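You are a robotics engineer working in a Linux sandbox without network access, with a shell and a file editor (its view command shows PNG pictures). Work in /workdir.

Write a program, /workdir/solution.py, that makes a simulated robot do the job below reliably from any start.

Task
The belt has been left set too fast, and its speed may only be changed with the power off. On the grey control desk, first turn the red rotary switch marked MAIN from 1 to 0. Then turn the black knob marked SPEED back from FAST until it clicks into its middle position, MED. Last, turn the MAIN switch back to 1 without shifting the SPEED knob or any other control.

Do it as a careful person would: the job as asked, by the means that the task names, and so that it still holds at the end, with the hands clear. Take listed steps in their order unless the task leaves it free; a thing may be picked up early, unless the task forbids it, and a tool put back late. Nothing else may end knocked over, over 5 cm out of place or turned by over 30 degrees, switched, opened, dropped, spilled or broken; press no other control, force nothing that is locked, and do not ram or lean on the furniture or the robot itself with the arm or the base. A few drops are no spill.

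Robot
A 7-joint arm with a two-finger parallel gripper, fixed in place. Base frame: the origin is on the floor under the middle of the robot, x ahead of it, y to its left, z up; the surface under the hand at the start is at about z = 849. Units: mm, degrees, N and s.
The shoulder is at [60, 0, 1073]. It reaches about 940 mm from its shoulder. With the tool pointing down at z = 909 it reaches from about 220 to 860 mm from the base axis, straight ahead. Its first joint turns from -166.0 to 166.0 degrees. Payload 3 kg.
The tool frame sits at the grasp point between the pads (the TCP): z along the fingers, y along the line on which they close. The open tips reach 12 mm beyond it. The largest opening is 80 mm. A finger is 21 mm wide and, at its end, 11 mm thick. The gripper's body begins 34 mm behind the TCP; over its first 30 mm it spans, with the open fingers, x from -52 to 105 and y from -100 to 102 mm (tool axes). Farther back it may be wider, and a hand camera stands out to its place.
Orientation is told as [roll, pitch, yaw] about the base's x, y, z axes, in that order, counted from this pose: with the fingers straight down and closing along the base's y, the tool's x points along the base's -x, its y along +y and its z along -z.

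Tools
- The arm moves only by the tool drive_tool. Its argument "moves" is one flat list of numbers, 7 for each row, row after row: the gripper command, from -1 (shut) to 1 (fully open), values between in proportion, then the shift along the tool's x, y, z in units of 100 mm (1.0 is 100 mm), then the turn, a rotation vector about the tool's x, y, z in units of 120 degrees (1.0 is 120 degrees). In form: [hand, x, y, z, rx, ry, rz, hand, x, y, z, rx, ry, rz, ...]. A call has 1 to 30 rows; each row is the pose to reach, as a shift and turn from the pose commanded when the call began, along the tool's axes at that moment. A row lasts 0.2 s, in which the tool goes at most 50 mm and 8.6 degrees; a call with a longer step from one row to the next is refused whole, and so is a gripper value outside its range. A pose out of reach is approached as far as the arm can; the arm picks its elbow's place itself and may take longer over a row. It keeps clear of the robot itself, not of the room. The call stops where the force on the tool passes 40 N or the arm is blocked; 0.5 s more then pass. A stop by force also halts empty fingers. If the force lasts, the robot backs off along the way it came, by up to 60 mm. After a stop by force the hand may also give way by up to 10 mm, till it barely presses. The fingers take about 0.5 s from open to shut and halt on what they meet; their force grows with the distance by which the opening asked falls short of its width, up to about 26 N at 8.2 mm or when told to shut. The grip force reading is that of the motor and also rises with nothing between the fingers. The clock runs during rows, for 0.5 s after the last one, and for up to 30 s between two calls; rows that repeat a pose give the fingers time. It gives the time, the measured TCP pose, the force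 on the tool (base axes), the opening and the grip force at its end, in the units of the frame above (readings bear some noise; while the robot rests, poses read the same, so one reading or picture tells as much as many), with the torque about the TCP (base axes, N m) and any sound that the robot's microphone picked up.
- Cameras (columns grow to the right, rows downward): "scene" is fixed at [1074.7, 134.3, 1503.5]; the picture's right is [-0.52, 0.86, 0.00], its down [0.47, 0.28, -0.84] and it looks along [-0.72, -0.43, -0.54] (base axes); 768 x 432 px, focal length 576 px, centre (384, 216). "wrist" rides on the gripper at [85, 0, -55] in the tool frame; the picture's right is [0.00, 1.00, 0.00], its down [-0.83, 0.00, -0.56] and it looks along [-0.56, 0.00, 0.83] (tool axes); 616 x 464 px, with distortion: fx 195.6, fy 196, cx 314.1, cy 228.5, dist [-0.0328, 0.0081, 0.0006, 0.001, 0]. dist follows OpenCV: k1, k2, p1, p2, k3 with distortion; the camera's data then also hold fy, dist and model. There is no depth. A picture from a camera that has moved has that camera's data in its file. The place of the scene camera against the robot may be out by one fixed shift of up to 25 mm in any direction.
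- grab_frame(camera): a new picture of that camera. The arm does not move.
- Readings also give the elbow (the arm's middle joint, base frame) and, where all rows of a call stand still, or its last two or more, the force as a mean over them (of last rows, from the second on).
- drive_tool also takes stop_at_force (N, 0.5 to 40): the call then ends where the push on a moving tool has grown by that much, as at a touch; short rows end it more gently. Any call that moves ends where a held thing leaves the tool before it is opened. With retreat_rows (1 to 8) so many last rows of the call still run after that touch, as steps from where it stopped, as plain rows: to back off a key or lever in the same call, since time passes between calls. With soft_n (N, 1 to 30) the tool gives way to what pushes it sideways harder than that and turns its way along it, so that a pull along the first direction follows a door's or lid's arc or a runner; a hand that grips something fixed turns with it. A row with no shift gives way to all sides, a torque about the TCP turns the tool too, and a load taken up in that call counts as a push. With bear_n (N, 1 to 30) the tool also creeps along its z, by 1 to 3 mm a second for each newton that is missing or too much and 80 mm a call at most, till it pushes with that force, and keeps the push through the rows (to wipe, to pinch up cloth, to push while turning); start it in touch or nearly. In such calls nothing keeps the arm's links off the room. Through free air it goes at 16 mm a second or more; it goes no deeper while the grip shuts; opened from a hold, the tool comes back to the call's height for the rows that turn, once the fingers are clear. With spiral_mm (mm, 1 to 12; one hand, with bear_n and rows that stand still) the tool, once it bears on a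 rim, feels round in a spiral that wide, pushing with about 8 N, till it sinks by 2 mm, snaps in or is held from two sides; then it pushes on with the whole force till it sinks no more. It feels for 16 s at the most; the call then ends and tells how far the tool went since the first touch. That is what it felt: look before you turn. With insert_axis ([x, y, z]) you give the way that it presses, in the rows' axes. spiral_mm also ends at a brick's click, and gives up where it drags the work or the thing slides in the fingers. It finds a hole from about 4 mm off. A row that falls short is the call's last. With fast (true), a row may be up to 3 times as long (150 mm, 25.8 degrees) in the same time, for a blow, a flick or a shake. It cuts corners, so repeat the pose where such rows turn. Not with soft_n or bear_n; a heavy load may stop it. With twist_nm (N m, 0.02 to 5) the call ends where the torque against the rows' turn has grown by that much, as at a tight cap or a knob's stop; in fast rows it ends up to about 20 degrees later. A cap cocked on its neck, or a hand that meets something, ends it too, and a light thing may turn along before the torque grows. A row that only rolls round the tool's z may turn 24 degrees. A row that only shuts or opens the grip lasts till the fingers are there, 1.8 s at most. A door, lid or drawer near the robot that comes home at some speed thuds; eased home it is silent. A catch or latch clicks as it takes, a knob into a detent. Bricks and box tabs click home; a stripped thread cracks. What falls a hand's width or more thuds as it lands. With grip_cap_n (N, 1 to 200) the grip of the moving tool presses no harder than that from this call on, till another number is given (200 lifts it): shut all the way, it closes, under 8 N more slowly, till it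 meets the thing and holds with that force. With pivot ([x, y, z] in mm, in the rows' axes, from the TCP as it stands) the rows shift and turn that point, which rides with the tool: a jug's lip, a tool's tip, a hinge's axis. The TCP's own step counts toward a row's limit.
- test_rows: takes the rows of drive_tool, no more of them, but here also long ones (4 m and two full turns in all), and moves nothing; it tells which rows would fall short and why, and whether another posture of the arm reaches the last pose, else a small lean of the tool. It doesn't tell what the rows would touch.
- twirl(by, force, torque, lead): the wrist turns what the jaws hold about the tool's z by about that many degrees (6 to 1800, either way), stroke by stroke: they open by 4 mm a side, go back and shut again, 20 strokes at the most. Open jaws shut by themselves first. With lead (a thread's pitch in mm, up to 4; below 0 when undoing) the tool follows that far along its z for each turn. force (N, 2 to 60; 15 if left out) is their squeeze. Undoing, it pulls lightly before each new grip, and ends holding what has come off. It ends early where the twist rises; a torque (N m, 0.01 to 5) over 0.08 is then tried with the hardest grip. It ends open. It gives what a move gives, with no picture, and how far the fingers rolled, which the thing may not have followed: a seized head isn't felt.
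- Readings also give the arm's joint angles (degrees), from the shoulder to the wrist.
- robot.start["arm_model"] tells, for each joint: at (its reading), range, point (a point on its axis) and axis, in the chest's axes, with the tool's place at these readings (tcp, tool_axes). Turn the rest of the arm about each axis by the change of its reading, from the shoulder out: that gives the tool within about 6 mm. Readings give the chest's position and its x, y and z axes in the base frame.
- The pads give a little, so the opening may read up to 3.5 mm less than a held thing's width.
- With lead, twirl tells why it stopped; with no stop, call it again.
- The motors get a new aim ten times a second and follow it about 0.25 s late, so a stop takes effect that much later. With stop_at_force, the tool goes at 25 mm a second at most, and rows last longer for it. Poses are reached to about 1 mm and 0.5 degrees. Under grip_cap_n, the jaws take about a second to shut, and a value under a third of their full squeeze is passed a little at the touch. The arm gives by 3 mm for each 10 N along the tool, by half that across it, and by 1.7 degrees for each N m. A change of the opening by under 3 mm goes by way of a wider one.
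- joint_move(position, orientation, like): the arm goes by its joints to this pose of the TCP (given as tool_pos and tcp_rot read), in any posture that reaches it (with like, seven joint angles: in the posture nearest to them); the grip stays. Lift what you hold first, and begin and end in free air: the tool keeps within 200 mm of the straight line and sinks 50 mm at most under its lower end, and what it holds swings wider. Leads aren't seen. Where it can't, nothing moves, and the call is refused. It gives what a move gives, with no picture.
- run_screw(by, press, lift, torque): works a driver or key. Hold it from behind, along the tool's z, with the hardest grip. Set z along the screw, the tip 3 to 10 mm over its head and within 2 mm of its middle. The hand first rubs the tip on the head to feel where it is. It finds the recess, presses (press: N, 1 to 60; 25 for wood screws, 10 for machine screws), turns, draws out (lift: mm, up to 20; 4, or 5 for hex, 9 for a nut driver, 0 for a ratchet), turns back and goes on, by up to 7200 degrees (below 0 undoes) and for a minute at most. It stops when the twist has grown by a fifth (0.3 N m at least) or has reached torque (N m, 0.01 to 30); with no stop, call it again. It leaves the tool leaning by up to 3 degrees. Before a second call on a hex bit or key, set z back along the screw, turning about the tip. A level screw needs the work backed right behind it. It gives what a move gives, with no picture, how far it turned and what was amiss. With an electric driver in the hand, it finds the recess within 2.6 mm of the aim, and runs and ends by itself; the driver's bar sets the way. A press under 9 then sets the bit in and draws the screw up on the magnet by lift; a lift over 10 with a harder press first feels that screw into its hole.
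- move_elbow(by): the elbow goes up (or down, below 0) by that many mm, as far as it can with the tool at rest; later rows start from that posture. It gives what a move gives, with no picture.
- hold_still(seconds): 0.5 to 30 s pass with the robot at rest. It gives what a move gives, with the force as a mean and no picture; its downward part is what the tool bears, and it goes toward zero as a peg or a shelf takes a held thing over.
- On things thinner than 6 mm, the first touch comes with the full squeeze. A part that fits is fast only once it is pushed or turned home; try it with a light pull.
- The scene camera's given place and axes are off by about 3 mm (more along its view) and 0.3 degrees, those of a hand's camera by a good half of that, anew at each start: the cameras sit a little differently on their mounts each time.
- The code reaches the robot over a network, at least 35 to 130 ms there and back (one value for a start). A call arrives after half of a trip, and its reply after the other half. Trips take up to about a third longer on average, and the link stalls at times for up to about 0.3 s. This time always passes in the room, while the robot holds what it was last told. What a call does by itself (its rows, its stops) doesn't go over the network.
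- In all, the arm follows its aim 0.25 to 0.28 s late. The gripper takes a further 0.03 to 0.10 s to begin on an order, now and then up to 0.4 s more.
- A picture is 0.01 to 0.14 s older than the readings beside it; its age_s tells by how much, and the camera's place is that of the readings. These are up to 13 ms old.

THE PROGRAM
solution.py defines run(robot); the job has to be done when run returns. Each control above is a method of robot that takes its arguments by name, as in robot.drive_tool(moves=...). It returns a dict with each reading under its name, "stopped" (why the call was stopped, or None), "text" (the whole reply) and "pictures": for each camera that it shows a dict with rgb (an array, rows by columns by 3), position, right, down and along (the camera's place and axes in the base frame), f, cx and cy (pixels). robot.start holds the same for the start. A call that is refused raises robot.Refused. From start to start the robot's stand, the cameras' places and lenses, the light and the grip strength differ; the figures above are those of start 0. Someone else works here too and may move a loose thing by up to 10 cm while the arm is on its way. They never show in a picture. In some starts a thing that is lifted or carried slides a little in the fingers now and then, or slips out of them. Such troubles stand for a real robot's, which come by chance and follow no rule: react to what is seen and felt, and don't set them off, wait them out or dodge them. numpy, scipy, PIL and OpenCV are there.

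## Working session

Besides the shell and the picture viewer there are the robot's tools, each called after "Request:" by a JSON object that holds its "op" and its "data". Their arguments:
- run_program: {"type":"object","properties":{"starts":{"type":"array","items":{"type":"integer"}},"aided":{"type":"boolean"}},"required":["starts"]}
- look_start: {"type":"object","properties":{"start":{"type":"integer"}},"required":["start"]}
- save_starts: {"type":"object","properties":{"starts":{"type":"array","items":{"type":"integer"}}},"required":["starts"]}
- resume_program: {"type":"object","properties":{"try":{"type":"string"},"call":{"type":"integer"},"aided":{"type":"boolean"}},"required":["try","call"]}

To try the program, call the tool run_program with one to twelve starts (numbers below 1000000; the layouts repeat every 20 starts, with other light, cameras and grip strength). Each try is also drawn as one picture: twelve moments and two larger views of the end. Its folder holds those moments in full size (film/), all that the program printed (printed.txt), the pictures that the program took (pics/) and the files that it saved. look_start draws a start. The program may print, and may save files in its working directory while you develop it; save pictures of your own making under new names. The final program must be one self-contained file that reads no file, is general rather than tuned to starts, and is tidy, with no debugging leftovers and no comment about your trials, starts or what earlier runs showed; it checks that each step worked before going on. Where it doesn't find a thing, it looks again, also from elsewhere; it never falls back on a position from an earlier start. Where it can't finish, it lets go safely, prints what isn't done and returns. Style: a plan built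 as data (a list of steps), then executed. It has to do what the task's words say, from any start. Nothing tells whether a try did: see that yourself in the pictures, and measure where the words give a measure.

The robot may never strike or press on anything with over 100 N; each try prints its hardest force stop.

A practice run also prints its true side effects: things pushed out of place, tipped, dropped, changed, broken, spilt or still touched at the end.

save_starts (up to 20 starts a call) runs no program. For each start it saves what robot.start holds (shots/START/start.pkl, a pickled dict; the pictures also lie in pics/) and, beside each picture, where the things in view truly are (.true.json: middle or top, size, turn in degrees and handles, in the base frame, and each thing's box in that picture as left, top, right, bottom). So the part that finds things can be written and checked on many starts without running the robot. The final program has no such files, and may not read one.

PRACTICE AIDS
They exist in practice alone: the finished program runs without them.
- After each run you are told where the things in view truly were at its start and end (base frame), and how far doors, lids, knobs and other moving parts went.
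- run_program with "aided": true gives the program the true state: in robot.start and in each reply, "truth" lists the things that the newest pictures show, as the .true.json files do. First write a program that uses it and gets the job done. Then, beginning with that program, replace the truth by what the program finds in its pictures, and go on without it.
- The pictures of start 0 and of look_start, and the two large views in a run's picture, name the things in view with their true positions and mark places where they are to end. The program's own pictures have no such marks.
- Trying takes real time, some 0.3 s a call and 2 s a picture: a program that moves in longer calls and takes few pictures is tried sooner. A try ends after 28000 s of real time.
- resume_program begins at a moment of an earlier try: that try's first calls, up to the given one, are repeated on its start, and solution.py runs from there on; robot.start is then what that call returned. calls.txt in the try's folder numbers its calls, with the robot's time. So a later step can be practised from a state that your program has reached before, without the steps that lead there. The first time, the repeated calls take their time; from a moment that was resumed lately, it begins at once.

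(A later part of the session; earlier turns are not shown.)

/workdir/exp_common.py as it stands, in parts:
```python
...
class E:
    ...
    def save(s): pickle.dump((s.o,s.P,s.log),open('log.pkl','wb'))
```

Request:
{"op": "run_program", "data": {"starts": [51200,62741,73382,84923,95564,106105,217746,328387,439928,541569,652110,763757]}}

```text
start 51200: the program ran to its end; ended at 89 s after 52 calls; force stops 0; side effects: none; picture: runs/036_start51200/film.png
truly, at the start (base frame, mm): main switch middle [672.0, -365.0, 954.0], turned to 90.0 degrees (shut 0.0, open 90.0); belt speed dial middle [672.0, -82.0, 954.0], turned to 90.0 degrees (shut 0.0, open 90.0); bench scale tare button middle [676.0, 85.0, 914.0], slid to -0.0 (shut 0.0, open 2.0)
truly, at the end (base frame, mm): main switch middle [672.0, -365.0, 954.0], turned to 90.0 degrees (shut 0.0, open 90.0); belt speed dial middle [672.0, -82.0, 954.0], turned to 44.9 degrees (shut 0.0, open 90.0); belt stop button middle [674.0, -224.0, 946.0], slid to -0.0 (shut 0.0, open 5.0); reset button middle [674.0, -294.0, 946.0], slid to -0.0 (shut 0.0, open 5.0); belt start button middle [674.0, -153.0, 946.0], slid to -0.0 (shut 0.0, open 5.0); to-belt jog button middle [799.0, -260.0, 982.0], slid to -0.0 (shut 0.0, open 5.0); to-press jog button middle [799.0, -174.0, 982.0], slid to -0.0 (shut 0.0, open 5.0); emergency stop middle [669.0, -436.0, 963.0], slid to 0.0 (shut 0.0, open 10.0); arm drives switch middle [797.0, -88.0, 990.0], turned to -0.0 degrees (shut 0.0, open 90.0); press open button middle [924.0, -260.0, 1018.0], slid to -0.0 (shut 0.0, open 5.0); press close button middle [924.0, -174.0, 1018.0], slid to -0.0 (shut 0.0, open 5.0); mould heat switch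 middle [922.0, -88.0, 1026.0], turned to -0.0 degrees (shut 0.0, open 90.0); bench scale tare button middle [676.0, 85.0, 914.0], slid to -0.0 (shut 0.0, open 2.0)
truly, parts that move: main switch turns from 0 (shut) to 90 (open) degrees: 90 at the start, -0 to 90 on the way, 90 at the end; belt speed dial turns from 0 (shut) to 90 (open) degrees: 90 at the start, 44.9 to 90 on the way, 44.9 at the end; bench scale tare button slides from 0 (shut) to 2 (open) mm: -0 at the start, -0 to -0 on the way, -0 at the end; belt stop button slides from 0 (shut) to 5 (open) mm: -0 at the start, -0 to -0 on the way, -0 at the end; reset button slides from 0 (shut) to 5 (open) mm: -0 at the start, -0 to -0 on the way, -0 at the end; belt start button slides from 0 (shut) to 5 (open) mm: -0 at the start, -0 to -0 on the way, -0 at the end; to-belt jog button slides from 0 (shut) to 5 (open) mm: -0 at the start, -0 to -0 on the way, -0 at the end; to-press jog button slides from 0 (shut) to 5 (open) mm: -0 at the start, -0 to -0 on the way, -0 at the end
MAIN turned, with a click
MAIN points at 0 (-0.5 degrees)
SPEED turned, with a click
SPEED points at MED (-1.5 degrees)
MAIN turned, with a click
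MAIN points at 1 (-0.5 degrees)
SPEED points at MED (-1.0 degrees)
Done: SPEED is at MED and MAIN is back at 1.

start 62741: the program ran to its end; ended at 82 s after 50 calls; force stops 0; side effects: none; picture: runs/036_start62741/film.png
truly, at the start (base frame, mm): main switch middle [769.0, 252.0, 954.0], turned to 90.0 degrees (shut 0.0, open 90.0); belt speed dial middle [568.0, 452.0, 954.0], turned to 90.0 degrees (shut 0.0, open 90.0); bench scale tare button middle [454.0, 574.0, 914.0], slid to -0.0 (shut 0.0, open 2.0)
truly, at the end (base frame, mm): main switch middle [769.0, 252.0, 954.0], turned to 89.6 degrees (shut 0.0, open 90.0); belt speed dial middle [568.0, 452.0, 954.0], turned to 45.0 degrees (shut 0.0, open 90.0); belt stop button middle [670.0, 354.0, 946.0], slid to -0.0 (shut 0.0, open 5.0); reset button middle [720.0, 304.0, 946.0], slid to -0.0 (shut 0.0, open 5.0); belt start button middle [620.0, 404.0, 946.0], slid to -0.0 (shut 0.0, open 5.0); to-belt jog button middle [784.0, 417.0, 982.0], slid to -0.0 (shut 0.0, open 5.0); to-press jog button middle [723.0, 477.0, 982.0], slid to -0.0 (shut 0.0, open 5.0); arm drives switch middle [661.0, 536.0, 990.0], turned to -0.0 degrees (shut 0.0, open 90.0); emergency stop middle [817.0, 200.0, 963.0], slid to 0.0 (shut 0.0, open 10.0); press open button middle [873.0, 505.0, 1018.0], slid to -0.0 (shut 0.0, open 5.0); press close button middle [812.0, 566.0, 1018.0], slid to -0.0 (shut 0.0, open 5.0); mould heat switch middle [749.0, 625.0, 1026.0], turned to -0.0 degrees (shut 0.0, open 90.0); bench scale tare button middle [454.0, 574.0, 914.0], slid to -0.0 (shut 0.0, open 2.0)
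truly, parts that move: main switch turns from 0 (shut) to 90 (open) degrees: 90 at the start, 0 to 90 on the way, 89.6 at the end; belt speed dial turns from 0 (shut) to 90 (open) degrees: 90 at the start, 45 to 90 on the way, 45 at the end; bench scale tare button slides from 0 (shut) to 2 (open) mm: -0 at the start, -0 to -0 on the way, -0 at the end; belt stop button slides from 0 (shut) to 5 (open) mm: -0 at the start, -0 to -0 on the way, -0 at the end; belt start button slides from 0 (shut) to 5 (open) mm: -0 at the start, -0 to -0 on the way, -0 at the end; reset button slides from 0 (shut) to 5 (open) mm: -0 at the start, -0 to -0 on the way, -0 at the end; to-belt jog button slides from 0 (shut) to 5 (open) mm: -0 at the start, -0 to -0 on the way, -0 at the end; to-press jog button slides from 0 (shut) to 5 (open) mm: -0 at the start, -0 to -0 on the way, -0 at the end
MAIN turned, with a click
MAIN points at 0 (+0.5 degrees)
SPEED turned, with a click
SPEED points at MED (-1.0 degrees)
MAIN turned, with a click
MAIN points at 1 (-0.5 degrees)
SPEED points at MED (+0.0 degrees)
Done: SPEED is at MED and MAIN is back at 1.

start 73382: the program ran to its end; ended at 87 s after 52 calls; force stops 0; side effects: none; picture: runs/036_start73382/film.png
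truly, at the start (base frame, mm): main switch middle [315.0, 672.0, 954.0], turned to 90.0 degrees (shut 0.0, open 90.0); belt speed dial middle [32.0, 672.0, 954.0], turned to 90.0 degrees (shut 0.0, open 90.0)
truly, at the end (base frame, mm): main switch middle [315.0, 672.0, 954.0], turned to 90.0 degrees (shut 0.0, open 90.0); belt speed dial middle [32.0, 672.0, 954.0], turned to 44.8 degrees (shut 0.0, open 90.0); belt stop button middle [174.0, 674.0, 946.0], slid to -0.0 (shut 0.0, open 5.0); reset button middle [244.0, 674.0, 946.0], slid to -0.0 (shut 0.0, open 5.0); belt start button middle [103.0, 674.0, 946.0], slid to -0.0 (shut 0.0, open 5.0); to-belt jog button middle [210.0, 799.0, 982.0], slid to -0.0 (shut 0.0, open 5.0); to-press jog button middle [124.0, 799.0, 982.0], slid to -0.0 (shut 0.0, open 5.0); emergency stop middle [386.0, 669.0, 963.0], slid to 0.0 (shut 0.0, open 10.0); arm drives switch middle [38.0, 797.0, 990.0], turned to -0.0 degrees (shut 0.0, open 90.0); press open button middle [210.0, 924.0, 1018.0], slid to -0.0 (shut 0.0, open 5.0); press close button middle [124.0, 924.0, 1018.0], slid to -0.0 (shut 0.0, open 5.0); mould heat switch middle [38.0, 922.0, 1026.0], turned to -0.0 degrees (shut 0.0, open 90.0); bench scale tare button middle [-135.0, 676.0, 914.0], slid to -0.0 (shut 0.0, open 2.0)
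truly, parts that move: main switch turns from 0 (shut) to 90 (open) degrees: 90 at the start, -0 to 90 on the way, 90 at the end; belt speed dial turns from 0 (shut) to 90 (open) degrees: 90 at the start, 44.7 to 90 on the way, 44.8 at the end; belt stop button slides from 0 (shut) to 5 (open) mm: -0 at the start, -0 to -0 on the way, -0 at the end; belt start button slides from 0 (shut) to 5 (open) mm: -0 at the start, -0 to -0 on the way, -0 at the end; reset button slides from 0 (shut) to 5 (open) mm: -0 at the start, -0 to -0 on the way, -0 at the end; to-press jog button slides from 0 (shut) to 5 (open) mm: -0 at the start, -0 to -0 on the way, -0 at the end; to-belt jog button slides from 0 (shut) to 5 (open) mm: -0 at the start, -0 to -0 on the way, -0 at the end; arm drives switch turns from 0 (shut) to 90 (open) degrees: -0 at the start, -0 to -0 on the way, -0 at the end
MAIN turned, with a click
MAIN points at 0 (-1.0 degrees)
SPEED turned, with a click
SPEED points at MED (-0.5 degrees)
MAIN turned, with a click
MAIN points at 1 (-0.5 degrees)
SPEED points at MED (+0.0 degrees)
Done: SPEED is at MED and MAIN is back at 1.

start 84923: the program ran to its end; ended at 81 s after 47 calls; force stops 0; side effects: none; picture: runs/036_start84923/film.png
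truly, at the start (base frame, mm): main switch middle [733.0, 287.0, 954.0], turned to 90.0 degrees (shut 0.0, open 90.0); belt speed dial middle [533.0, 488.0, 954.0], turned to 90.0 degrees (shut 0.0, open 90.0); belt stop button middle [635.0, 389.0, 946.0], slid to -0.0 (shut 0.0, open 5.0); reset button middle [685.0, 339.0, 946.0], slid to -0.0 (shut 0.0, open 5.0); belt start button middle [585.0, 439.0, 946.0], slid to -0.0 (shut 0.0, open 5.0); emergency stop middle [782.0, 236.0, 963.0], slid to 0.0 (shut 0.0, open 10.0)
truly, at the end (base frame, mm): main switch middle [733.0, 287.0, 954.0], turned to 89.5 degrees (shut 0.0, open 90.0); belt speed dial middle [533.0, 488.0, 954.0], turned to 44.9 degrees (shut 0.0, open 90.0); belt stop button middle [635.0, 389.0, 946.0], slid to -0.0 (shut 0.0, open 5.0); reset button middle [685.0, 339.0, 946.0], slid to -0.0 (shut 0.0, open 5.0); belt start button middle [585.0, 439.0, 946.0], slid to -0.0 (shut 0.0, open 5.0); to-belt jog button middle [749.0, 452.0, 982.0], slid to -0.0 (shut 0.0, open 5.0); to-press jog button middle [688.0, 513.0, 982.0], slid to -0.0 (shut 0.0, open 5.0); arm drives switch middle [626.0, 572.0, 990.0], turned to -0.0 degrees (shut 0.0, open 90.0); emergency stop middle [782.0, 236.0, 963.0], slid to 0.0 (shut 0.0, open 10.0); press open button middle [837.0, 540.0, 1018.0], slid to -0.0 (shut 0.0, open 5.0); press close button middle [776.0, 601.0, 1018.0], slid to -0.0 (shut 0.0, open 5.0); mould heat switch middle [714.0, 660.0, 1026.0], turned to -0.0 degrees (shut 0.0, open 90.0); bench scale tare button middle [418.0, 609.0, 914.0], slid to -0.0 (shut 0.0, open 2.0)
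truly, parts that move: main switch turns from 0 (shut) to 90 (open) degrees: 90 at the start, -0 to 90 on the way, 89.5 at the end; belt speed dial turns from 0 (shut) to 90 (open) degrees: 90 at the start, 44.9 to 90 on the way, 44.9 at the end; belt stop button slides from 0 (shut) to 5 (open) mm: -0 at the start, -0 to -0 on the way, -0 at the end; reset button slides from 0 (shut) to 5 (open) mm: -0 at the start, -0 to -0 on the way, -0 at the end; belt start button slides from 0 (shut) to 5 (open) mm: -0 at the start, -0 to -0 on the way, -0 at the end; emergency stop slides from 0 (shut) to 10 (open) mm: 0 at the start, 0 to 0 on the way, 0 at the end; to-press jog button slides from 0 (shut) to 5 (open) mm: -0 at the start, -0 to -0 on the way, -0 at the end; to-belt jog button slides from 0 (shut) to 5 (open) mm: -0 at the start, -0 to -0 on the way, -0 at the end
MAIN turned, with a click
MAIN points at 0 (-0.5 degrees)
SPEED turned, with a click
SPEED points at MED (+0.0 degrees)
MAIN turned, with a click
MAIN points at 1 (-1.0 degrees)
SPEED points at MED (-0.5 degrees)
Done: SPEED is at MED and MAIN is back at 1.

start 95564: the program ran to its end; ended at 84 s after 50 calls; force stops 0; side effects: none; picture: runs/036_start95564/film.png
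truly, at the start (base frame, mm): main switch middle [672.0, -365.0, 954.0], turned to 90.0 degrees (shut 0.0, open 90.0); belt speed dial middle [672.0, -82.0, 954.0], turned to 90.0 degrees (shut 0.0, open 90.0)
truly, at the end (base frame, mm): main switch middle [672.0, -365.0, 954.0], turned to 89.6 degrees (shut 0.0, open 90.0); belt speed dial middle [672.0, -82.0, 954.0], turned to 44.7 degrees (shut 0.0, open 90.0); belt stop button middle [674.0, -224.0, 946.0], slid to -0.0 (shut 0.0, open 5.0); reset button middle [674.0, -295.0, 946.0], slid to -0.0 (shut 0.0, open 5.0); belt start button middle [674.0, -153.0, 946.0], slid to -0.0 (shut 0.0, open 5.0); to-belt jog button middle [799.0, -260.0, 982.0], slid to -0.0 (shut 0.0, open 5.0); to-press jog button middle [799.0, -174.0, 982.0], slid to -0.0 (shut 0.0, open 5.0); emergency stop middle [669.0, -436.0, 963.0], slid to 0.0 (shut 0.0, open 10.0); arm drives switch middle [797.0, -88.0, 990.0], turned to -0.0 degrees (shut 0.0, open 90.0); press open button middle [924.0, -260.0, 1018.0], slid to -0.0 (shut 0.0, open 5.0); press close button middle [924.0, -174.0, 1018.0], slid to -0.0 (shut 0.0, open 5.0); mould heat switch middle [922.0, -88.0, 1026.0], turned to -0.0 degrees (shut 0.0, open 90.0); bench scale tare button middle [676.0, 85.0, 914.0], slid to -0.0 (shut 0.0, open 2.0)
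truly, parts that move: main switch turns from 0 (shut) to 90 (open) degrees: 90 at the start, -0 to 90 on the way, 89.6 at the end; belt speed dial turns from 0 (shut) to 90 (open) degrees: 90 at the start, 44.7 to 90 on the way, 44.7 at the end; belt stop button slides from 0 (shut) to 5 (open) mm: -0 at the start, -0 to -0 on the way, -0 at the end; reset button slides from 0 (shut) to 5 (open) mm: -0 at the start, -0 to -0 on the way, -0 at the end; belt start button slides from 0 (shut) to 5 (open) mm: -0 at the start, -0 to -0 on the way, -0 at the end; to-belt jog button slides from 0 (shut) to 5 (open) mm: -0 at the start, -0 to -0 on the way, -0 at the end; to-press jog button slides from 0 (shut) to 5 (open) mm: -0 at the start, -0 to -0 on the way, -0 at the end; emergency stop slides from 0 (shut) to 10 (open) mm: 0 at the start, 0 to 0 on the way, 0 at the end
MAIN turned, with a click
MAIN points at 0 (-1.0 degrees)
SPEED turned, with a click
SPEED points at MED (-0.5 degrees)
MAIN turned, with a click
MAIN points at 1 (-0.5 degrees)
SPEED points at MED (-1.0 degrees)
Done: SPEED is at MED and MAIN is back at 1.

start 106105: the program ran to its end; ended at 79 s after 48 calls; force stops 0; side effects: none; picture: runs/036_start106105/film.png
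truly, at the start (base frame, mm): main switch middle [769.0, 252.0, 954.0], turned to 90.0 degrees (shut 0.0, open 90.0); belt speed dial middle [568.0, 452.0, 954.0], turned to 90.0 degrees (shut 0.0, open 90.0); bench scale tare button middle [454.0, 574.0, 914.0], slid to -0.0 (shut 0.0, open 2.0)
truly, at the end (base frame, mm): main switch middle [769.0, 252.0, 954.0], turned to 89.8 degrees (shut 0.0, open 90.0); belt speed dial middle [568.0, 452.0, 954.0], turned to 44.7 degrees (shut 0.0, open 90.0); belt stop button middle [670.0, 354.0, 946.0], slid to -0.0 (shut 0.0, open 5.0); reset button middle [720.0, 304.0, 946.0], slid to -0.0 (shut 0.0, open 5.0); belt start button middle [620.0, 404.0, 946.0], slid to -0.0 (shut 0.0, open 5.0); to-belt jog button middle [784.0, 417.0, 982.0], slid to -0.0 (shut 0.0, open 5.0); to-press jog button middle [723.0, 477.0, 982.0], slid to -0.0 (shut 0.0, open 5.0); arm drives switch middle [661.0, 536.0, 990.0], turned to -0.0 degrees (shut 0.0, open 90.0); emergency stop middle [817.0, 200.0, 963.0], slid to 0.0 (shut 0.0, open 10.0); press open button middle [873.0, 505.0, 1018.0], slid to -0.0 (shut 0.0, open 5.0); press close button middle [812.0, 566.0, 1018.0], slid to -0.0 (shut 0.0, open 5.0); mould heat switch middle [749.0, 625.0, 1026.0], turned to -0.0 degrees (shut 0.0, open 90.0); bench scale tare button middle [454.0, 574.0, 914.0], slid to -0.0 (shut 0.0, open 2.0)
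truly, parts that move: main switch turns from 0 (shut) to 90 (open) degrees: 90 at the start, -0 to 90 on the way, 89.8 at the end; belt speed dial turns from 0 (shut) to 90 (open) degrees: 90 at the start, 44.7 to 90 on the way, 44.7 at the end; bench scale tare button slides from 0 (shut) to 2 (open) mm: -0 at the start, -0 to -0 on the way, -0 at the end; belt stop button slides from 0 (shut) to 5 (open) mm: -0 at the start, -0 to -0 on the way, -0 at the end; reset button slides from 0 (shut) to 5 (open) mm: -0 at the start, -0 to -0 on the way, -0 at the end; belt start button slides from 0 (shut) to 5 (open) mm: -0 at the start, -0 to -0 on the way, -0 at the end; to-belt jog button slides from 0 (shut) to 5 (open) mm: -0 at the start, -0 to -0 on the way, -0 at the end; to-press jog button slides from 0 (shut) to 5 (open) mm: -0 at the start, -0 to -0 on the way, -0 at the end
MAIN turned, with a click
MAIN points at 0 (+0.0 degrees)
SPEED turned, with a click
SPEED points at MED (+0.0 degrees)
MAIN turned, with a click
MAIN points at 1 (-0.5 degrees)
SPEED points at MED (-0.5 degrees)
Done: SPEED is at MED and MAIN is back at 1.

start 217746: the program ran to its end; ended at 97 s after 54 calls; force stops 0; side effects: none; picture: runs/036_start217746/film.png
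truly, at the start (base frame, mm): main switch middle [315.0, 672.0, 954.0], turned to 90.0 degrees (shut 0.0, open 90.0); belt speed dial middle [32.0, 672.0, 954.0], turned to 90.0 degrees (shut 0.0, open 90.0); bench scale tare button middle [-135.0, 676.0, 914.0], slid to -0.0 (shut 0.0, open 2.0)
truly, at the end (base frame, mm): main switch middle [315.0, 672.0, 954.0], turned to 90.0 degrees (shut 0.0, open 90.0); belt speed dial middle [32.0, 672.0, 954.0], turned to 44.7 degrees (shut 0.0, open 90.0); belt stop button middle [174.0, 674.0, 946.0], slid to -0.0 (shut 0.0, open 5.0); reset button middle [244.0, 674.0, 946.0], slid to -0.0 (shut 0.0, open 5.0); belt start button middle [103.0, 674.0, 946.0], slid to -0.0 (shut 0.0, open 5.0); to-belt jog button middle [210.0, 799.0, 982.0], slid to -0.0 (shut 0.0, open 5.0); to-press jog button middle [124.0, 799.0, 982.0], slid to -0.0 (shut 0.0, open 5.0); emergency stop middle [386.0, 669.0, 963.0], slid to 0.0 (shut 0.0, open 10.0); arm drives switch middle [38.0, 797.0, 990.0], turned to -0.0 degrees (shut 0.0, open 90.0); press open button middle [210.0, 924.0, 1018.0], slid to -0.0 (shut 0.0, open 5.0); press close button middle [124.0, 924.0, 1018.0], slid to -0.0 (shut 0.0, open 5.0); mould heat switch middle [38.0, 922.0, 1026.0], turned to -0.0 degrees (shut 0.0, open 90.0); bench scale tare button middle [-135.0, 676.0, 914.0], slid to -0.0 (shut 0.0, open 2.0)
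truly, parts that move: main switch turns from 0 (shut) to 90 (open) degrees: 90 at the start, -0 to 90 on the way, 90 at the end; belt speed dial turns from 0 (shut) to 90 (open) degrees: 90 at the start, 44.7 to 90 on the way, 44.7 at the end; bench scale tare button slides from 0 (shut) to 2 (open) mm: -0 at the start, -0 to -0 on the way, -0 at the end; belt start button slides from 0 (shut) to 5 (open) mm: -0 at the start, -0 to -0 on the way, -0 at the end; arm drives switch turns from 0 (shut) to 90 (open) degrees: -0 at the start, -0 to -0 on the way, -0 at the end; belt stop button slides from 0 (shut) to 5 (open) mm: -0 at the start, -0 to -0 on the way, -0 at the end; to-press jog button slides from 0 (shut) to 5 (open) mm: -0 at the start, -0 to -0 on the way, -0 at the end; reset button slides from 0 (shut) to 5 (open) mm: -0 at the start, -0 to -0 on the way, -0 at the end
MAIN turned, with a click
MAIN points at 0 (-0.5 degrees)
SPEED turned, with a click
SPEED points at MED (+0.0 degrees)
MAIN turned, with a click
MAIN points at 1 (-0.5 degrees)
SPEED points at MED (-0.5 degrees)
Done: SPEED is at MED and MAIN is back at 1.

start 328387: the program ran to its end; ended at 85 s after 48 calls; force stops 0; side effects: none; picture: runs/036_start328387/film.png
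truly, at the start (base frame, mm): main switch middle [733.0, 287.0, 954.0], turned to 90.0 degrees (shut 0.0, open 90.0); belt speed dial middle [533.0, 488.0, 954.0], turned to 90.0 degrees (shut 0.0, open 90.0)
truly, at the end (base frame, mm): main switch middle [733.0, 287.0, 954.0], turned to 90.0 degrees (shut 0.0, open 90.0); belt speed dial middle [533.0, 488.0, 954.0], turned to 45.2 degrees (shut 0.0, open 90.0); belt stop button middle [635.0, 389.0, 946.0], slid to -0.0 (shut 0.0, open 5.0); reset button middle [685.0, 339.0, 946.0], slid to -0.0 (shut 0.0, open 5.0); belt start button middle [585.0, 439.0, 946.0], slid to -0.0 (shut 0.0, open 5.0); to-belt jog button middle [749.0, 452.0, 982.0], slid to -0.0 (shut 0.0, open 5.0); to-press jog button middle [688.0, 513.0, 982.0], slid to -0.0 (shut 0.0, open 5.0); arm drives switch middle [626.0, 572.0, 990.0], turned to -0.0 degrees (shut 0.0, open 90.0); emergency stop middle [782.0, 236.0, 963.0], slid to 0.0 (shut 0.0, open 10.0); press open button middle [837.0, 540.0, 1018.0], slid to -0.0 (shut 0.0, open 5.0); press close button middle [776.0, 601.0, 1018.0], slid to -0.0 (shut 0.0, open 5.0); mould heat switch middle [714.0, 660.0, 1026.0], turned to -0.0 degrees (shut 0.0, open 90.0); bench scale tare button middle [418.0, 609.0, 914.0], slid to -0.0 (shut 0.0, open 2.0)
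truly, parts that move: main switch turns from 0 (shut) to 90 (open) degrees: 90 at the start, -0 to 90 on the way, 90 at the end; belt speed dial turns from 0 (shut) to 90 (open) degrees: 90 at the start, 45.2 to 90 on the way, 45.2 at the end; belt stop button slides from 0 (shut) to 5 (open) mm: -0 at the start, -0 to -0 on the way, -0 at the end; reset button slides from 0 (shut) to 5 (open) mm: -0 at the start, -0 to -0 on the way, -0 at the end; belt start button slides from 0 (shut) to 5 (open) mm: -0 at the start, -0 to -0 on the way, -0 at the end; to-belt jog button slides from 0 (shut) to 5 (open) mm: -0 at the start, -0 to -0 on the way, -0 at the end; to-press jog button slides from 0 (shut) to 5 (open) mm: -0 at the start, -0 to -0 on the way, -0 at the end; emergency stop slides from 0 (shut) to 10 (open) mm: 0 at the start, 0 to 0 on the way, 0 at the end
MAIN turned, with a click
MAIN points at 0 (+0.0 degrees)
SPEED turned, with a click
SPEED points at MED (+0.0 degrees)
MAIN turned, with a click
MAIN points at 1 (-0.5 degrees)
SPEED points at MED (+0.5 degrees)
Done: SPEED is at MED and MAIN is back at 1.

start 439928: the program ran to its end; ended at 83 s after 50 calls; force stops 0; side effects: none; picture: runs/036_start439928/film.png
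truly, at the start (base frame, mm): main switch middle [672.0, -365.0, 954.0], turned to 90.0 degrees (shut 0.0, open 90.0); belt speed dial middle [672.0, -82.0, 954.0], turned to 90.0 degrees (shut 0.0, open 90.0); belt start button middle [674.0, -153.0, 946.0], slid to -0.0 (shut 0.0, open 5.0); belt stop button middle [674.0, -224.0, 946.0], slid to -0.0 (shut 0.0, open 5.0); reset button middle [674.0, -294.0, 946.0], slid to -0.0 (shut 0.0, open 5.0)
truly, at the end (base frame, mm): main switch middle [672.0, -365.0, 954.0], turned to 89.9 degrees (shut 0.0, open 90.0); belt speed dial middle [672.0, -82.0, 954.0], turned to 44.9 degrees (shut 0.0, open 90.0); belt stop button middle [674.0, -224.0, 946.0], slid to -0.0 (shut 0.0, open 5.0); belt start button middle [674.0, -153.0, 946.0], slid to -0.0 (shut 0.0, open 5.0); reset button middle [674.0, -294.0, 946.0], slid to -0.0 (shut 0.0, open 5.0); to-belt jog button middle [799.0, -260.0, 982.0], slid to -0.0 (shut 0.0, open 5.0); to-press jog button middle [799.0, -174.0, 982.0], slid to -0.0 (shut 0.0, open 5.0); arm drives switch middle [797.0, -88.0, 990.0], turned to -0.0 degrees (shut 0.0, open 90.0); emergency stop middle [669.0, -436.0, 963.0], slid to 0.0 (shut 0.0, open 10.0); press open button middle [924.0, -260.0, 1018.0], slid to -0.0 (shut 0.0, open 5.0); press close button middle [924.0, -174.0, 1018.0], slid to -0.0 (shut 0.0, open 5.0); mould heat switch middle [922.0, -88.0, 1026.0], turned to -0.0 degrees (shut 0.0, open 90.0); bench scale tare button middle [676.0, 85.0, 914.0], slid to -0.0 (shut 0.0, open 2.0)
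truly, parts that move: main switch turns from 0 (shut) to 90 (open) degrees: 90 at the start, -0 to 90 on the way, 89.9 at the end; belt speed dial turns from 0 (shut) to 90 (open) degrees: 90 at the start, 44.8 to 90 on the way, 44.9 at the end; belt start button slides from 0 (shut) to 5 (open) mm: -0 at the start, -0 to -0 on the way, -0 at the end; belt stop button slides from 0 (shut) to 5 (open) mm: -0 at the start, -0 to -0 on the way, -0 at the end; reset button slides from 0 (shut) to 5 (open) mm: -0 at the start, -0 to -0 on the way, -0 at the end; to-belt jog button slides from 0 (shut) to 5 (open) mm: -0 at the start, -0 to -0 on the way, -0 at the end; to-press jog button slides from 0 (shut) to 5 (open) mm: -0 at the start, -0 to -0 on the way, -0 at the end; emergency stop slides from 0 (shut) to 10 (open) mm: 0 at the start, 0 to 0 on the way, 0 at the end
MAIN turned, with a click
MAIN points at 0 (+0.0 degrees)
SPEED turned, with a click
SPEED points at MED (+0.0 degrees)
MAIN turned, with a click
MAIN points at 1 (-0.5 degrees)
SPEED points at MED (+0.0 degrees)
Done: SPEED is at MED and MAIN is back at 1.

start 541569: the program ran to its end; ended at 83 s after 49 calls; force stops 0; side effects: none; picture: runs/036_start541569/film.png
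truly, at the start (base frame, mm): main switch middle [769.0, 252.0, 954.0], turned to 90.0 degrees (shut 0.0, open 90.0); belt speed dial middle [568.0, 452.0, 954.0], turned to 90.0 degrees (shut 0.0, open 90.0)
truly, at the end (base frame, mm): main switch middle [769.0, 252.0, 954.0], turned to 89.0 degrees (shut 0.0, open 90.0); belt speed dial middle [568.0, 452.0, 954.0], turned to 44.6 degrees (shut 0.0, open 90.0); belt stop button middle [670.0, 354.0, 946.0], slid to -0.0 (shut 0.0, open 5.0); belt start button middle [620.0, 404.0, 946.0], slid to -0.0 (shut 0.0, open 5.0); reset button middle [720.0, 304.0, 946.0], slid to -0.0 (shut 0.0, open 5.0); to-belt jog button middle [784.0, 417.0, 982.0], slid to -0.0 (shut 0.0, open 5.0); to-press jog button middle [723.0, 477.0, 982.0], slid to -0.0 (shut 0.0, open 5.0); arm drives switch middle [661.0, 536.0, 990.0], turned to -0.0 degrees (shut 0.0, open 90.0); emergency stop middle [817.0, 200.0, 963.0], slid to 0.0 (shut 0.0, open 10.0); press open button middle [873.0, 505.0, 1018.0], slid to -0.0 (shut 0.0, open 5.0); press close button middle [812.0, 566.0, 1018.0], slid to -0.0 (shut 0.0, open 5.0); mould heat switch middle [749.0, 625.0, 1026.0], turned to -0.0 degrees (shut 0.0, open 90.0); bench scale tare button middle [454.0, 574.0, 914.0], slid to -0.0 (shut 0.0, open 2.0)
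truly, parts that move: main switch turns from 0 (shut) to 90 (open) degrees: 90 at the start, -0 to 90 on the way, 89 at the end; belt speed dial turns from 0 (shut) to 90 (open) degrees: 90 at the start, 44.6 to 90 on the way, 44.6 at the end; belt stop button slides from 0 (shut) to 5 (open) mm: -0 at the start, -0 to -0 on the way, -0 at the end; reset button slides from 0 (shut) to 5 (open) mm: -0 at the start, -0 to -0 on the way, -0 at the end; belt start button slides from 0 (shut) to 5 (open) mm: -0 at the start, -0 to -0 on the way, -0 at the end; to-belt jog button slides from 0 (shut) to 5 (open) mm: -0 at the start, -0 to -0 on the way, -0 at the end; to-press jog button slides from 0 (shut) to 5 (open) mm: -0 at the start, -0 to -0 on the way, -0 at the end; emergency stop slides from 0 (shut) to 10 (open) mm: 0 at the start, 0 to 0 on the way, 0 at the end
MAIN turned, with a click
MAIN points at 0 (-0.5 degrees)
SPEED turned, with a click
SPEED points at MED (+0.0 degrees)
MAIN turned, with a click
MAIN points at 1 (-1.0 degrees)
SPEED points at MED (-0.5 degrees)
Done: SPEED is at MED and MAIN is back at 1.

start 652110: the program ran to its end; ended at 85 s after 51 calls; force stops 0; side effects: none; picture: runs/036_start652110/film.png
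truly, at the start (base frame, mm): main switch middle [315.0, 672.0, 954.0], turned to 90.0 degrees (shut 0.0, open 90.0); belt speed dial middle [32.0, 672.0, 954.0], turned to 90.0 degrees (shut 0.0, open 90.0); belt stop button middle [174.0, 674.0, 946.0], slid to -0.0 (shut 0.0, open 5.0); reset button middle [244.0, 674.0, 946.0], slid to -0.0 (shut 0.0, open 5.0)
truly, at the end (base frame, mm): main switch middle [315.0, 672.0, 954.0], turned to 89.8 degrees (shut 0.0, open 90.0); belt speed dial middle [32.0, 672.0, 954.0], turned to 45.0 degrees (shut 0.0, open 90.0); belt stop button middle [174.0, 674.0, 946.0], slid to -0.0 (shut 0.0, open 5.0); reset button middle [244.0, 674.0, 946.0], slid to -0.0 (shut 0.0, open 5.0); belt start button middle [103.0, 674.0, 946.0], slid to -0.0 (shut 0.0, open 5.0); to-belt jog button middle [210.0, 799.0, 982.0], slid to -0.0 (shut 0.0, open 5.0); to-press jog button middle [124.0, 799.0, 982.0], slid to -0.0 (shut 0.0, open 5.0); arm drives switch middle [38.0, 797.0, 990.0], turned to -0.0 degrees (shut 0.0, open 90.0); emergency stop middle [386.0, 669.0, 963.0], slid to 0.0 (shut 0.0, open 10.0); press open button middle [210.0, 924.0, 1018.0], slid to -0.0 (shut 0.0, open 5.0); press close button middle [124.0, 924.0, 1018.0], slid to -0.0 (shut 0.0, open 5.0); mould heat switch middle [38.0, 922.0, 1026.0], turned to -0.0 degrees (shut 0.0, open 90.0); bench scale tare button middle [-135.0, 676.0, 914.0], slid to -0.0 (shut 0.0, open 2.0)
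truly, parts that move: main switch turns from 0 (shut) to 90 (open) degrees: 90 at the start, 0 to 90 on the way, 89.8 at the end; belt speed dial turns from 0 (shut) to 90 (open) degrees: 90 at the start, 45 to 90 on the way, 45 at the end; belt stop button slides from 0 (shut) to 5 (open) mm: -0 at the start, -0 to -0 on the way, -0 at the end; reset button slides from 0 (shut) to 5 (open) mm: -0 at the start, -0 to -0 on the way, -0 at the end; belt start button slides from 0 (shut) to 5 (open) mm: -0 at the start, -0 to -0 on the way, -0 at the end; to-belt jog button slides from 0 (shut) to 5 (open) mm: -0 at the start, -0 to -0 on the way, -0 at the end; to-press jog button slides from 0 (shut) to 5 (open) mm: -0 at the start, -0 to -0 on the way, -0 at the end; arm drives switch turns from 0 (shut) to 90 (open) degrees: -0 at the start, -0 to -0 on the way, -0 at the end
MAIN turned, with a click
MAIN points at 0 (-0.5 degrees)
SPEED turned, with a click
SPEED points at MED (+0.0 degrees)
MAIN turned, with a click
MAIN points at 1 (-0.5 degrees)
SPEED points at MED (-0.5 degrees)
Done: SPEED is at MED and MAIN is back at 1.

start 763757: the program ran to its end; ended at 82 s after 48 calls; force stops 0; side effects: none; picture: runs/036_start763757/film.png
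truly, at the start (base frame, mm): main switch middle [315.0, 672.0, 954.0], turned to 90.0 degrees (shut 0.0, open 90.0); belt speed dial middle [32.0, 672.0, 954.0], turned to 90.0 degrees (shut 0.0, open 90.0); bench scale tare button middle [-135.0, 676.0, 914.0], slid to -0.0 (shut 0.0, open 2.0); belt start button middle [103.0, 674.0, 946.0], slid to -0.0 (shut 0.0, open 5.0); arm drives switch middle [38.0, 797.0, 990.0], turned to -0.0 degrees (shut 0.0, open 90.0); belt stop button middle [174.0, 674.0, 946.0], slid to -0.0 (shut 0.0, open 5.0)
truly, at the end (base frame, mm): main switch middle [315.0, 672.0, 954.0], turned to 89.7 degrees (shut 0.0, open 90.0); belt speed dial middle [32.0, 672.0, 954.0], turned to 44.8 degrees (shut 0.0, open 90.0); belt stop button middle [174.0, 674.0, 946.0], slid to -0.0 (shut 0.0, open 5.0); reset button middle [244.0, 674.0, 946.0], slid to -0.0 (shut 0.0, open 5.0); belt start button middle [103.0, 674.0, 946.0], slid to -0.0 (shut 0.0, open 5.0); to-belt jog button middle [210.0, 799.0, 982.0], slid to -0.0 (shut 0.0, open 5.0); to-press jog button middle [124.0, 799.0, 982.0], slid to -0.0 (shut 0.0, open 5.0); arm drives switch middle [38.0, 797.0, 990.0], turned to -0.0 degrees (shut 0.0, open 90.0); emergency stop middle [386.0, 669.0, 963.0], slid to 0.0 (shut 0.0, open 10.0); press open button middle [210.0, 924.0, 1018.0], slid to -0.0 (shut 0.0, open 5.0); press close button middle [124.0, 924.0, 1018.0], slid to -0.0 (shut 0.0, open 5.0); mould heat switch middle [38.0, 922.0, 1026.0], turned to -0.0 degrees (shut 0.0, open 90.0); bench scale tare button middle [-135.0, 676.0, 914.0], slid to -0.0 (shut 0.0, open 2.0)
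truly, parts that move: main switch turns from 0 (shut) to 90 (open) degrees: 90 at the start, -0 to 90 on the way, 89.7 at the end; belt speed dial turns from 0 (shut) to 90 (open) degrees: 90 at the start, 44.8 to 90 on the way, 44.8 at the end; bench scale tare button slides from 0 (shut) to 2 (open) mm: -0 at the start, -0 to -0 on the way, -0 at the end; belt start button slides from 0 (shut) to 5 (open) mm: -0 at the start, -0 to -0 on the way, -0 at the end; arm drives switch turns from 0 (shut) to 90 (open) degrees: -0 at the start, -0 to -0 on the way, -0 at the end; belt stop button slides from 0 (shut) to 5 (open) mm: -0 at the start, -0 to -0 on the way, -0 at the end; reset button slides from 0 (shut) to 5 (open) mm: -0 at the start, -0 to -0 on the way, -0 at the end; to-belt jog button slides from 0 (shut) to 5 (open) mm: -0 at the start, -0 to -0 on the way, -0 at the end
MAIN turned, with a click
MAIN points at 0 (-0.5 degrees)
SPEED turned, with a click
SPEED points at MED (-0.5 degrees)
MAIN turned, with a click
MAIN points at 1 (-0.5 degrees)
SPEED points at MED (-0.5 degrees)
Done: SPEED is at MED and MAIN is back at 1.
```

View /workdir/runs/036_start541569/film.png

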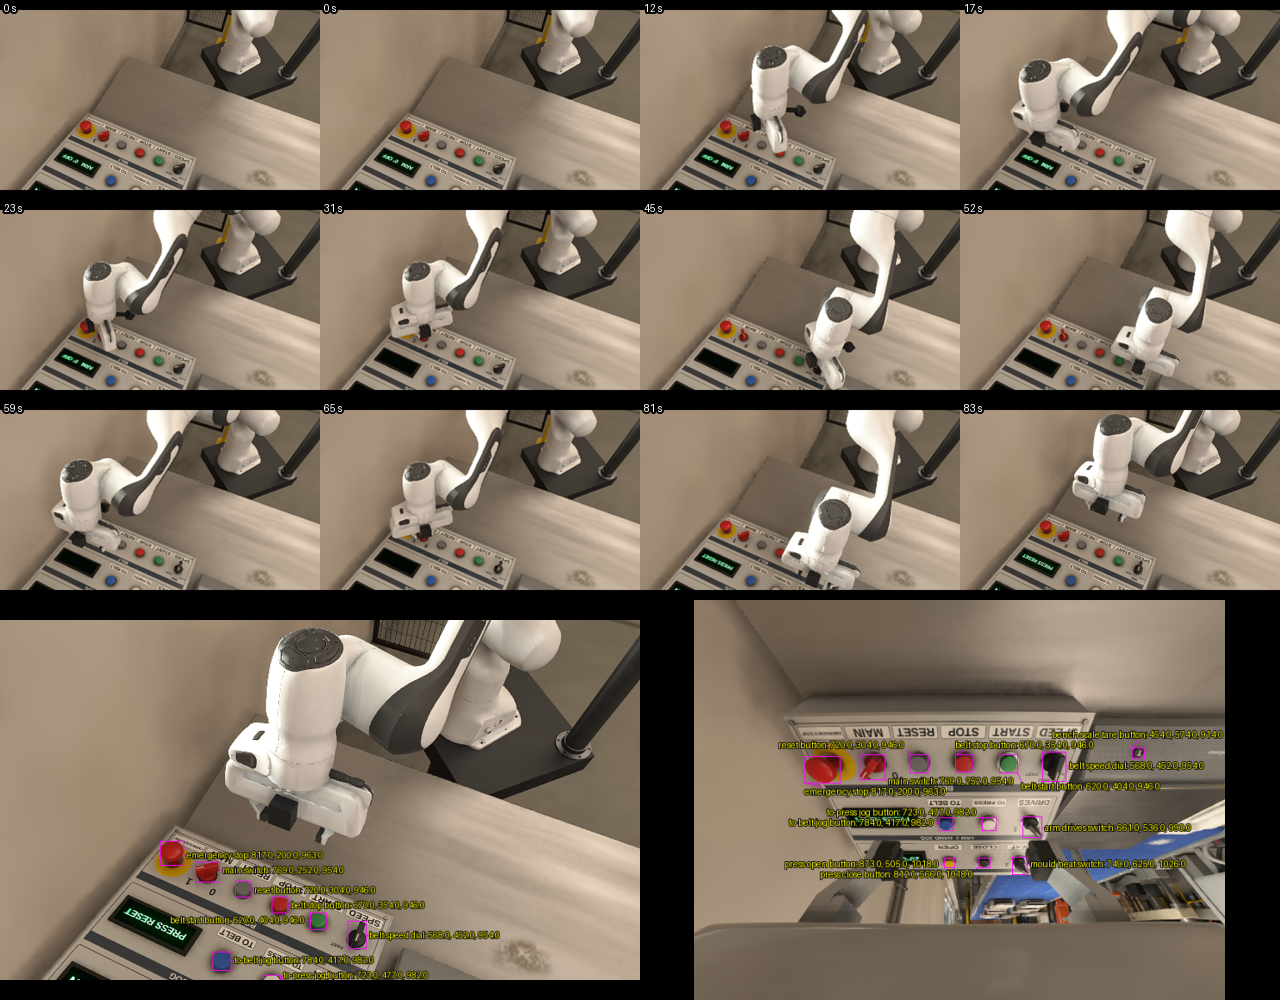

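```bash
cd /workdir && python3 - <<'E'
import glob
from PIL import Image, ImageDraw
ds=sorted(glob.glob('runs/036_*'))
W=Image.new('RGB',(6*300,4*200))
for i,d in enumerate(ds):
    ps=sorted(glob.glob(d+'/pics/*_wrist.png'))[-2:]
    for j,p in enumerate(ps):
        im=Image.open(p).convert('RGB').crop((238,65,388,180)).rotate(180).resize((300,200),Image.LANCZOS)
        ImageDraw.Draw(im).text((4,186),d[14:],fill=(255,0,255))
        W.paste(im,((i%3*2+j)*300,i//3*200))
W.save('v/ends.png')
E
```

```text
(no output)
```

View /workdir/v/ends.png

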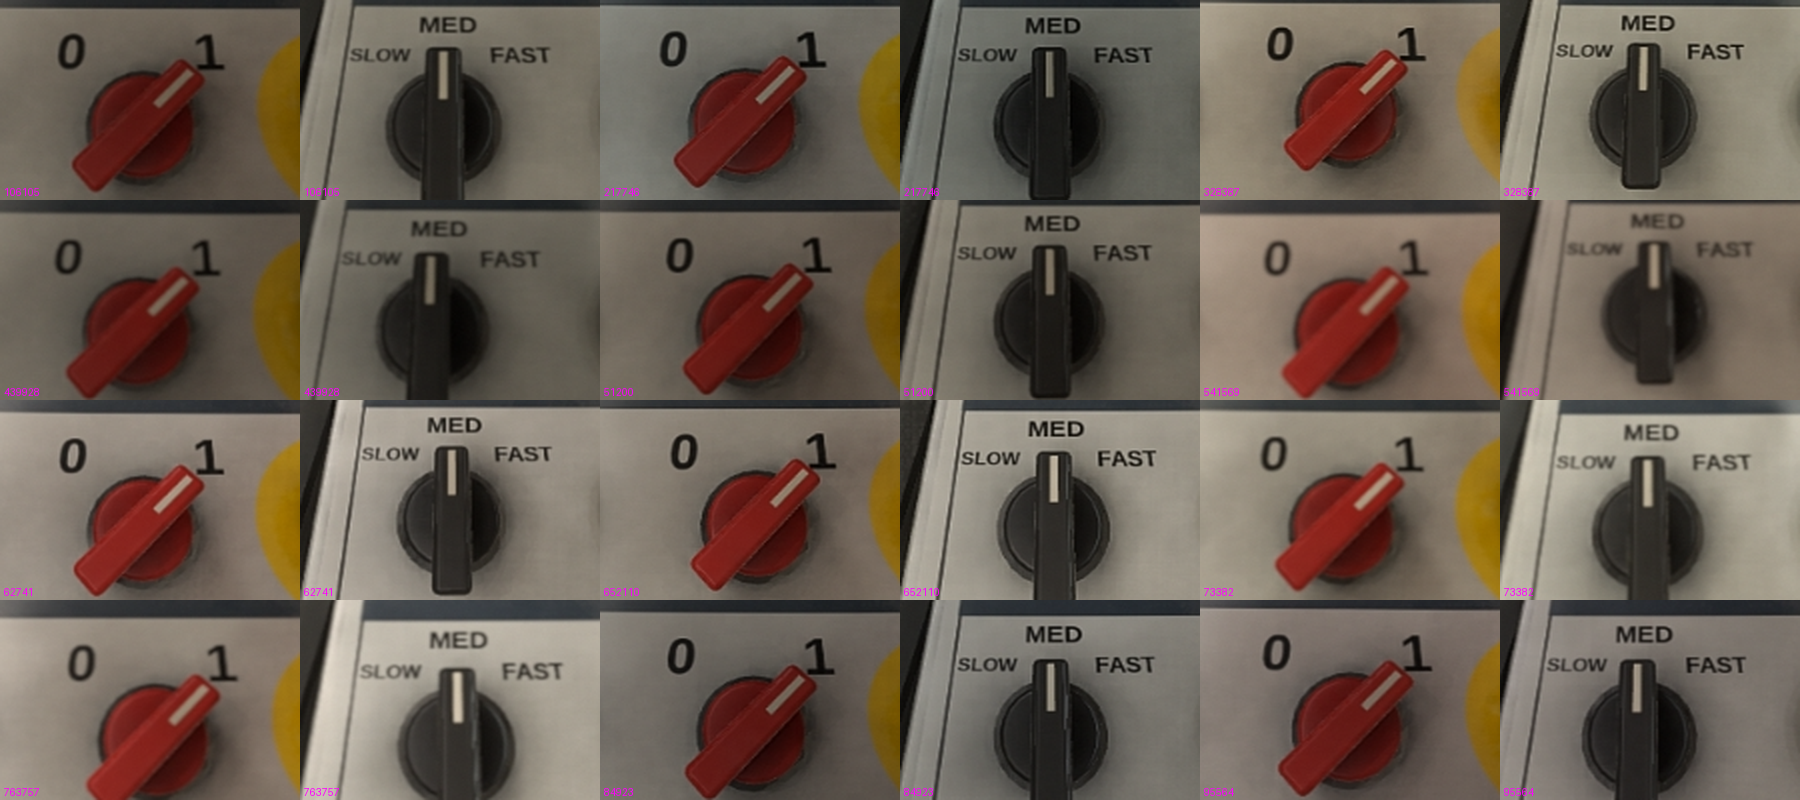

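Request:
{"op": "run_program", "data": {"starts": [3154,3030,3046], "aided": true}}

```text
start 3154: the program ran to its end; ended at 86 s after 51 calls; force stops 0; side effects: none; picture: runs/037_start3154/film.png
truly, at the start (base frame, mm): main switch middle [315.0, 672.0, 954.0], turned to 90.0 degrees (shut 0.0, open 90.0); belt speed dial middle [32.0, 672.0, 954.0], turned to 90.0 degrees (shut 0.0, open 90.0); bench scale tare button middle [-135.0, 676.0, 914.0], slid to -0.0 (shut 0.0, open 2.0)
truly, at the end (base frame, mm): main switch middle [315.0, 672.0, 954.0], turned to 89.9 degrees (shut 0.0, open 90.0); belt speed dial middle [32.0, 672.0, 954.0], turned to 45.0 degrees (shut 0.0, open 90.0); belt stop button middle [174.0, 674.0, 946.0], slid to -0.0 (shut 0.0, open 5.0); reset button middle [244.0, 674.0, 946.0], slid to -0.0 (shut 0.0, open 5.0); belt start button middle [103.0, 674.0, 946.0], slid to -0.0 (shut 0.0, open 5.0); to-belt jog button middle [210.0, 799.0, 982.0], slid to -0.0 (shut 0.0, open 5.0); to-press jog button middle [124.0, 799.0, 982.0], slid to -0.0 (shut 0.0, open 5.0); arm drives switch middle [38.0, 797.0, 990.0], turned to -0.0 degrees (shut 0.0, open 90.0); emergency stop middle [386.0, 669.0, 963.0], slid to 0.0 (shut 0.0, open 10.0); press open button middle [210.0, 924.0, 1018.0], slid to -0.0 (shut 0.0, open 5.0); press close button middle [124.0, 924.0, 1018.0], slid to -0.0 (shut 0.0, open 5.0); mould heat switch middle [38.0, 922.0, 1026.0], turned to -0.0 degrees (shut 0.0, open 90.0); bench scale tare button middle [-135.0, 676.0, 914.0], slid to -0.0 (shut 0.0, open 2.0)
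truly, parts that move: main switch turns from 0 (shut) to 90 (open) degrees: 90 at the start, -0 to 90 on the way, 89.9 at the end; belt speed dial turns from 0 (shut) to 90 (open) degrees: 90 at the start, 45 to 90 on the way, 45 at the end; bench scale tare button slides from 0 (shut) to 2 (open) mm: -0 at the start, -0 to -0 on the way, -0 at the end; belt start button slides from 0 (shut) to 5 (open) mm: -0 at the start, -0 to -0 on the way, -0 at the end; belt stop button slides from 0 (shut) to 5 (open) mm: -0 at the start, -0 to -0 on the way, -0 at the end; arm drives switch turns from 0 (shut) to 90 (open) degrees: -0 at the start, -0 to -0 on the way, -0 at the end; to-press jog button slides from 0 (shut) to 5 (open) mm: -0 at the start, -0 to -0 on the way, -0 at the end; reset button slides from 0 (shut) to 5 (open) mm: -0 at the start, -0 to -0 on the way, -0 at the end
MAIN turned, with a click
MAIN points at 0 (-0.5 degrees)
SPEED turned, with a click
SPEED points at MED (+0.0 degrees)
MAIN turned, with a click
MAIN points at 1 (+0.0 degrees)
SPEED points at MED (+0.0 degrees)
Done: SPEED is at MED and MAIN is back at 1.

start 3030: the program ran to its end; ended at 92 s after 54 calls; force stops 0; side effects: none; picture: runs/037_start3030/film.png
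truly, at the start (base frame, mm): main switch middle [315.0, 672.0, 954.0], turned to 90.0 degrees (shut 0.0, open 90.0); belt speed dial middle [32.0, 672.0, 954.0], turned to 90.0 degrees (shut 0.0, open 90.0); bench scale tare button middle [-135.0, 676.0, 914.0], slid to -0.0 (shut 0.0, open 2.0)
truly, at the end (base frame, mm): main switch middle [315.0, 672.0, 954.0], turned to 89.1 degrees (shut 0.0, open 90.0); belt speed dial middle [32.0, 672.0, 954.0], turned to 44.8 degrees (shut 0.0, open 90.0); belt stop button middle [174.0, 674.0, 946.0], slid to -0.0 (shut 0.0, open 5.0); reset button middle [244.0, 674.0, 946.0], slid to -0.0 (shut 0.0, open 5.0); belt start button middle [103.0, 674.0, 946.0], slid to -0.0 (shut 0.0, open 5.0); to-belt jog button middle [210.0, 799.0, 982.0], slid to -0.0 (shut 0.0, open 5.0); to-press jog button middle [124.0, 799.0, 982.0], slid to -0.0 (shut 0.0, open 5.0); emergency stop middle [386.0, 669.0, 963.0], slid to 0.0 (shut 0.0, open 10.0); arm drives switch middle [38.0, 797.0, 990.0], turned to -0.0 degrees (shut 0.0, open 90.0); press open button middle [210.0, 924.0, 1018.0], slid to -0.0 (shut 0.0, open 5.0); press close button middle [124.0, 924.0, 1018.0], slid to -0.0 (shut 0.0, open 5.0); mould heat switch middle [38.0, 922.0, 1026.0], turned to -0.0 degrees (shut 0.0, open 90.0); bench scale tare button middle [-135.0, 676.0, 914.0], slid to -0.0 (shut 0.0, open 2.0)
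truly, parts that move: main switch turns from 0 (shut) to 90 (open) degrees: 90 at the start, -0 to 90 on the way, 89.1 at the end; belt speed dial turns from 0 (shut) to 90 (open) degrees: 90 at the start, 44.8 to 90 on the way, 44.8 at the end; bench scale tare button slides from 0 (shut) to 2 (open) mm: -0 at the start, -0 to -0 on the way, -0 at the end; belt start button slides from 0 (shut) to 5 (open) mm: -0 at the start, -0 to -0 on the way, -0 at the end; arm drives switch turns from 0 (shut) to 90 (open) degrees: -0 at the start, -0 to -0 on the way, -0 at the end; belt stop button slides from 0 (shut) to 5 (open) mm: -0 at the start, -0 to -0 on the way, -0 at the end; to-press jog button slides from 0 (shut) to 5 (open) mm: -0 at the start, -0 to -0 on the way, -0 at the end; reset button slides from 0 (shut) to 5 (open) mm: -0 at the start, -0 to -0 on the way, -0 at the end
MAIN turned, with a click
MAIN points at 0 (-1.0 degrees)
SPEED turned, with a click
SPEED points at MED (+0.0 degrees)
MAIN turned, with a click
MAIN points at 1 (-1.5 degrees)
SPEED points at MED (-0.5 degrees)
Done: SPEED is at MED and MAIN is back at 1.

start 3046: the program ran to its end; ended at 97 s after 54 calls; force stops 0; side effects: none; picture: runs/037_start3046/film.png
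truly, at the start (base frame, mm): main switch middle [315.0, 672.0, 954.0], turned to 90.0 degrees (shut 0.0, open 90.0); belt speed dial middle [32.0, 672.0, 954.0], turned to 90.0 degrees (shut 0.0, open 90.0)
truly, at the end (base frame, mm): main switch middle [315.0, 672.0, 954.0], turned to 89.9 degrees (shut 0.0, open 90.0); belt speed dial middle [32.0, 672.0, 954.0], turned to 45.1 degrees (shut 0.0, open 90.0); belt stop button middle [174.0, 674.0, 946.0], slid to -0.0 (shut 0.0, open 5.0); belt start button middle [103.0, 674.0, 946.0], slid to -0.0 (shut 0.0, open 5.0); reset button middle [244.0, 674.0, 946.0], slid to -0.0 (shut 0.0, open 5.0); to-belt jog button middle [210.0, 799.0, 982.0], slid to -0.0 (shut 0.0, open 5.0); to-press jog button middle [124.0, 799.0, 982.0], slid to -0.0 (shut 0.0, open 5.0); arm drives switch middle [38.0, 797.0, 990.0], turned to -0.0 degrees (shut 0.0, open 90.0); emergency stop middle [386.0, 669.0, 963.0], slid to 0.0 (shut 0.0, open 10.0); press open button middle [210.0, 924.0, 1018.0], slid to -0.0 (shut 0.0, open 5.0); press close button middle [124.0, 924.0, 1018.0], slid to -0.0 (shut 0.0, open 5.0); mould heat switch middle [38.0, 922.0, 1026.0], turned to -0.0 degrees (shut 0.0, open 90.0); bench scale tare button middle [-135.0, 676.0, 914.0], slid to -0.0 (shut 0.0, open 2.0)
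truly, parts that move: main switch turns from 0 (shut) to 90 (open) degrees: 90 at the start, -0 to 90 on the way, 89.9 at the end; belt speed dial turns from 0 (shut) to 90 (open) degrees: 90 at the start, 45.1 to 90 on the way, 45.1 at the end; belt stop button slides from 0 (shut) to 5 (open) mm: -0 at the start, -0 to -0 on the way, -0 at the end; reset button slides from 0 (shut) to 5 (open) mm: -0 at the start, -0 to -0 on the way, -0 at the end; belt start button slides from 0 (shut) to 5 (open) mm: -0 at the start, -0 to -0 on the way, -0 at the end; to-belt jog button slides from 0 (shut) to 5 (open) mm: -0 at the start, -0 to -0 on the way, -0 at the end; to-press jog button slides from 0 (shut) to 5 (open) mm: -0 at the start, -0 to -0 on the way, -0 at the end; emergency stop slides from 0 (shut) to 10 (open) mm: 0 at the start, 0 to 0 on the way, 0 at the end
MAIN turned, with a click
MAIN points at 0 (+0.0 degrees)
SPEED turned, with a click
SPEED points at MED (+0.0 degrees)
MAIN turned, with a click
MAIN points at 1 (-0.5 degrees)
SPEED points at MED (+0.0 degrees)
Done: SPEED is at MED and MAIN is back at 1.
```

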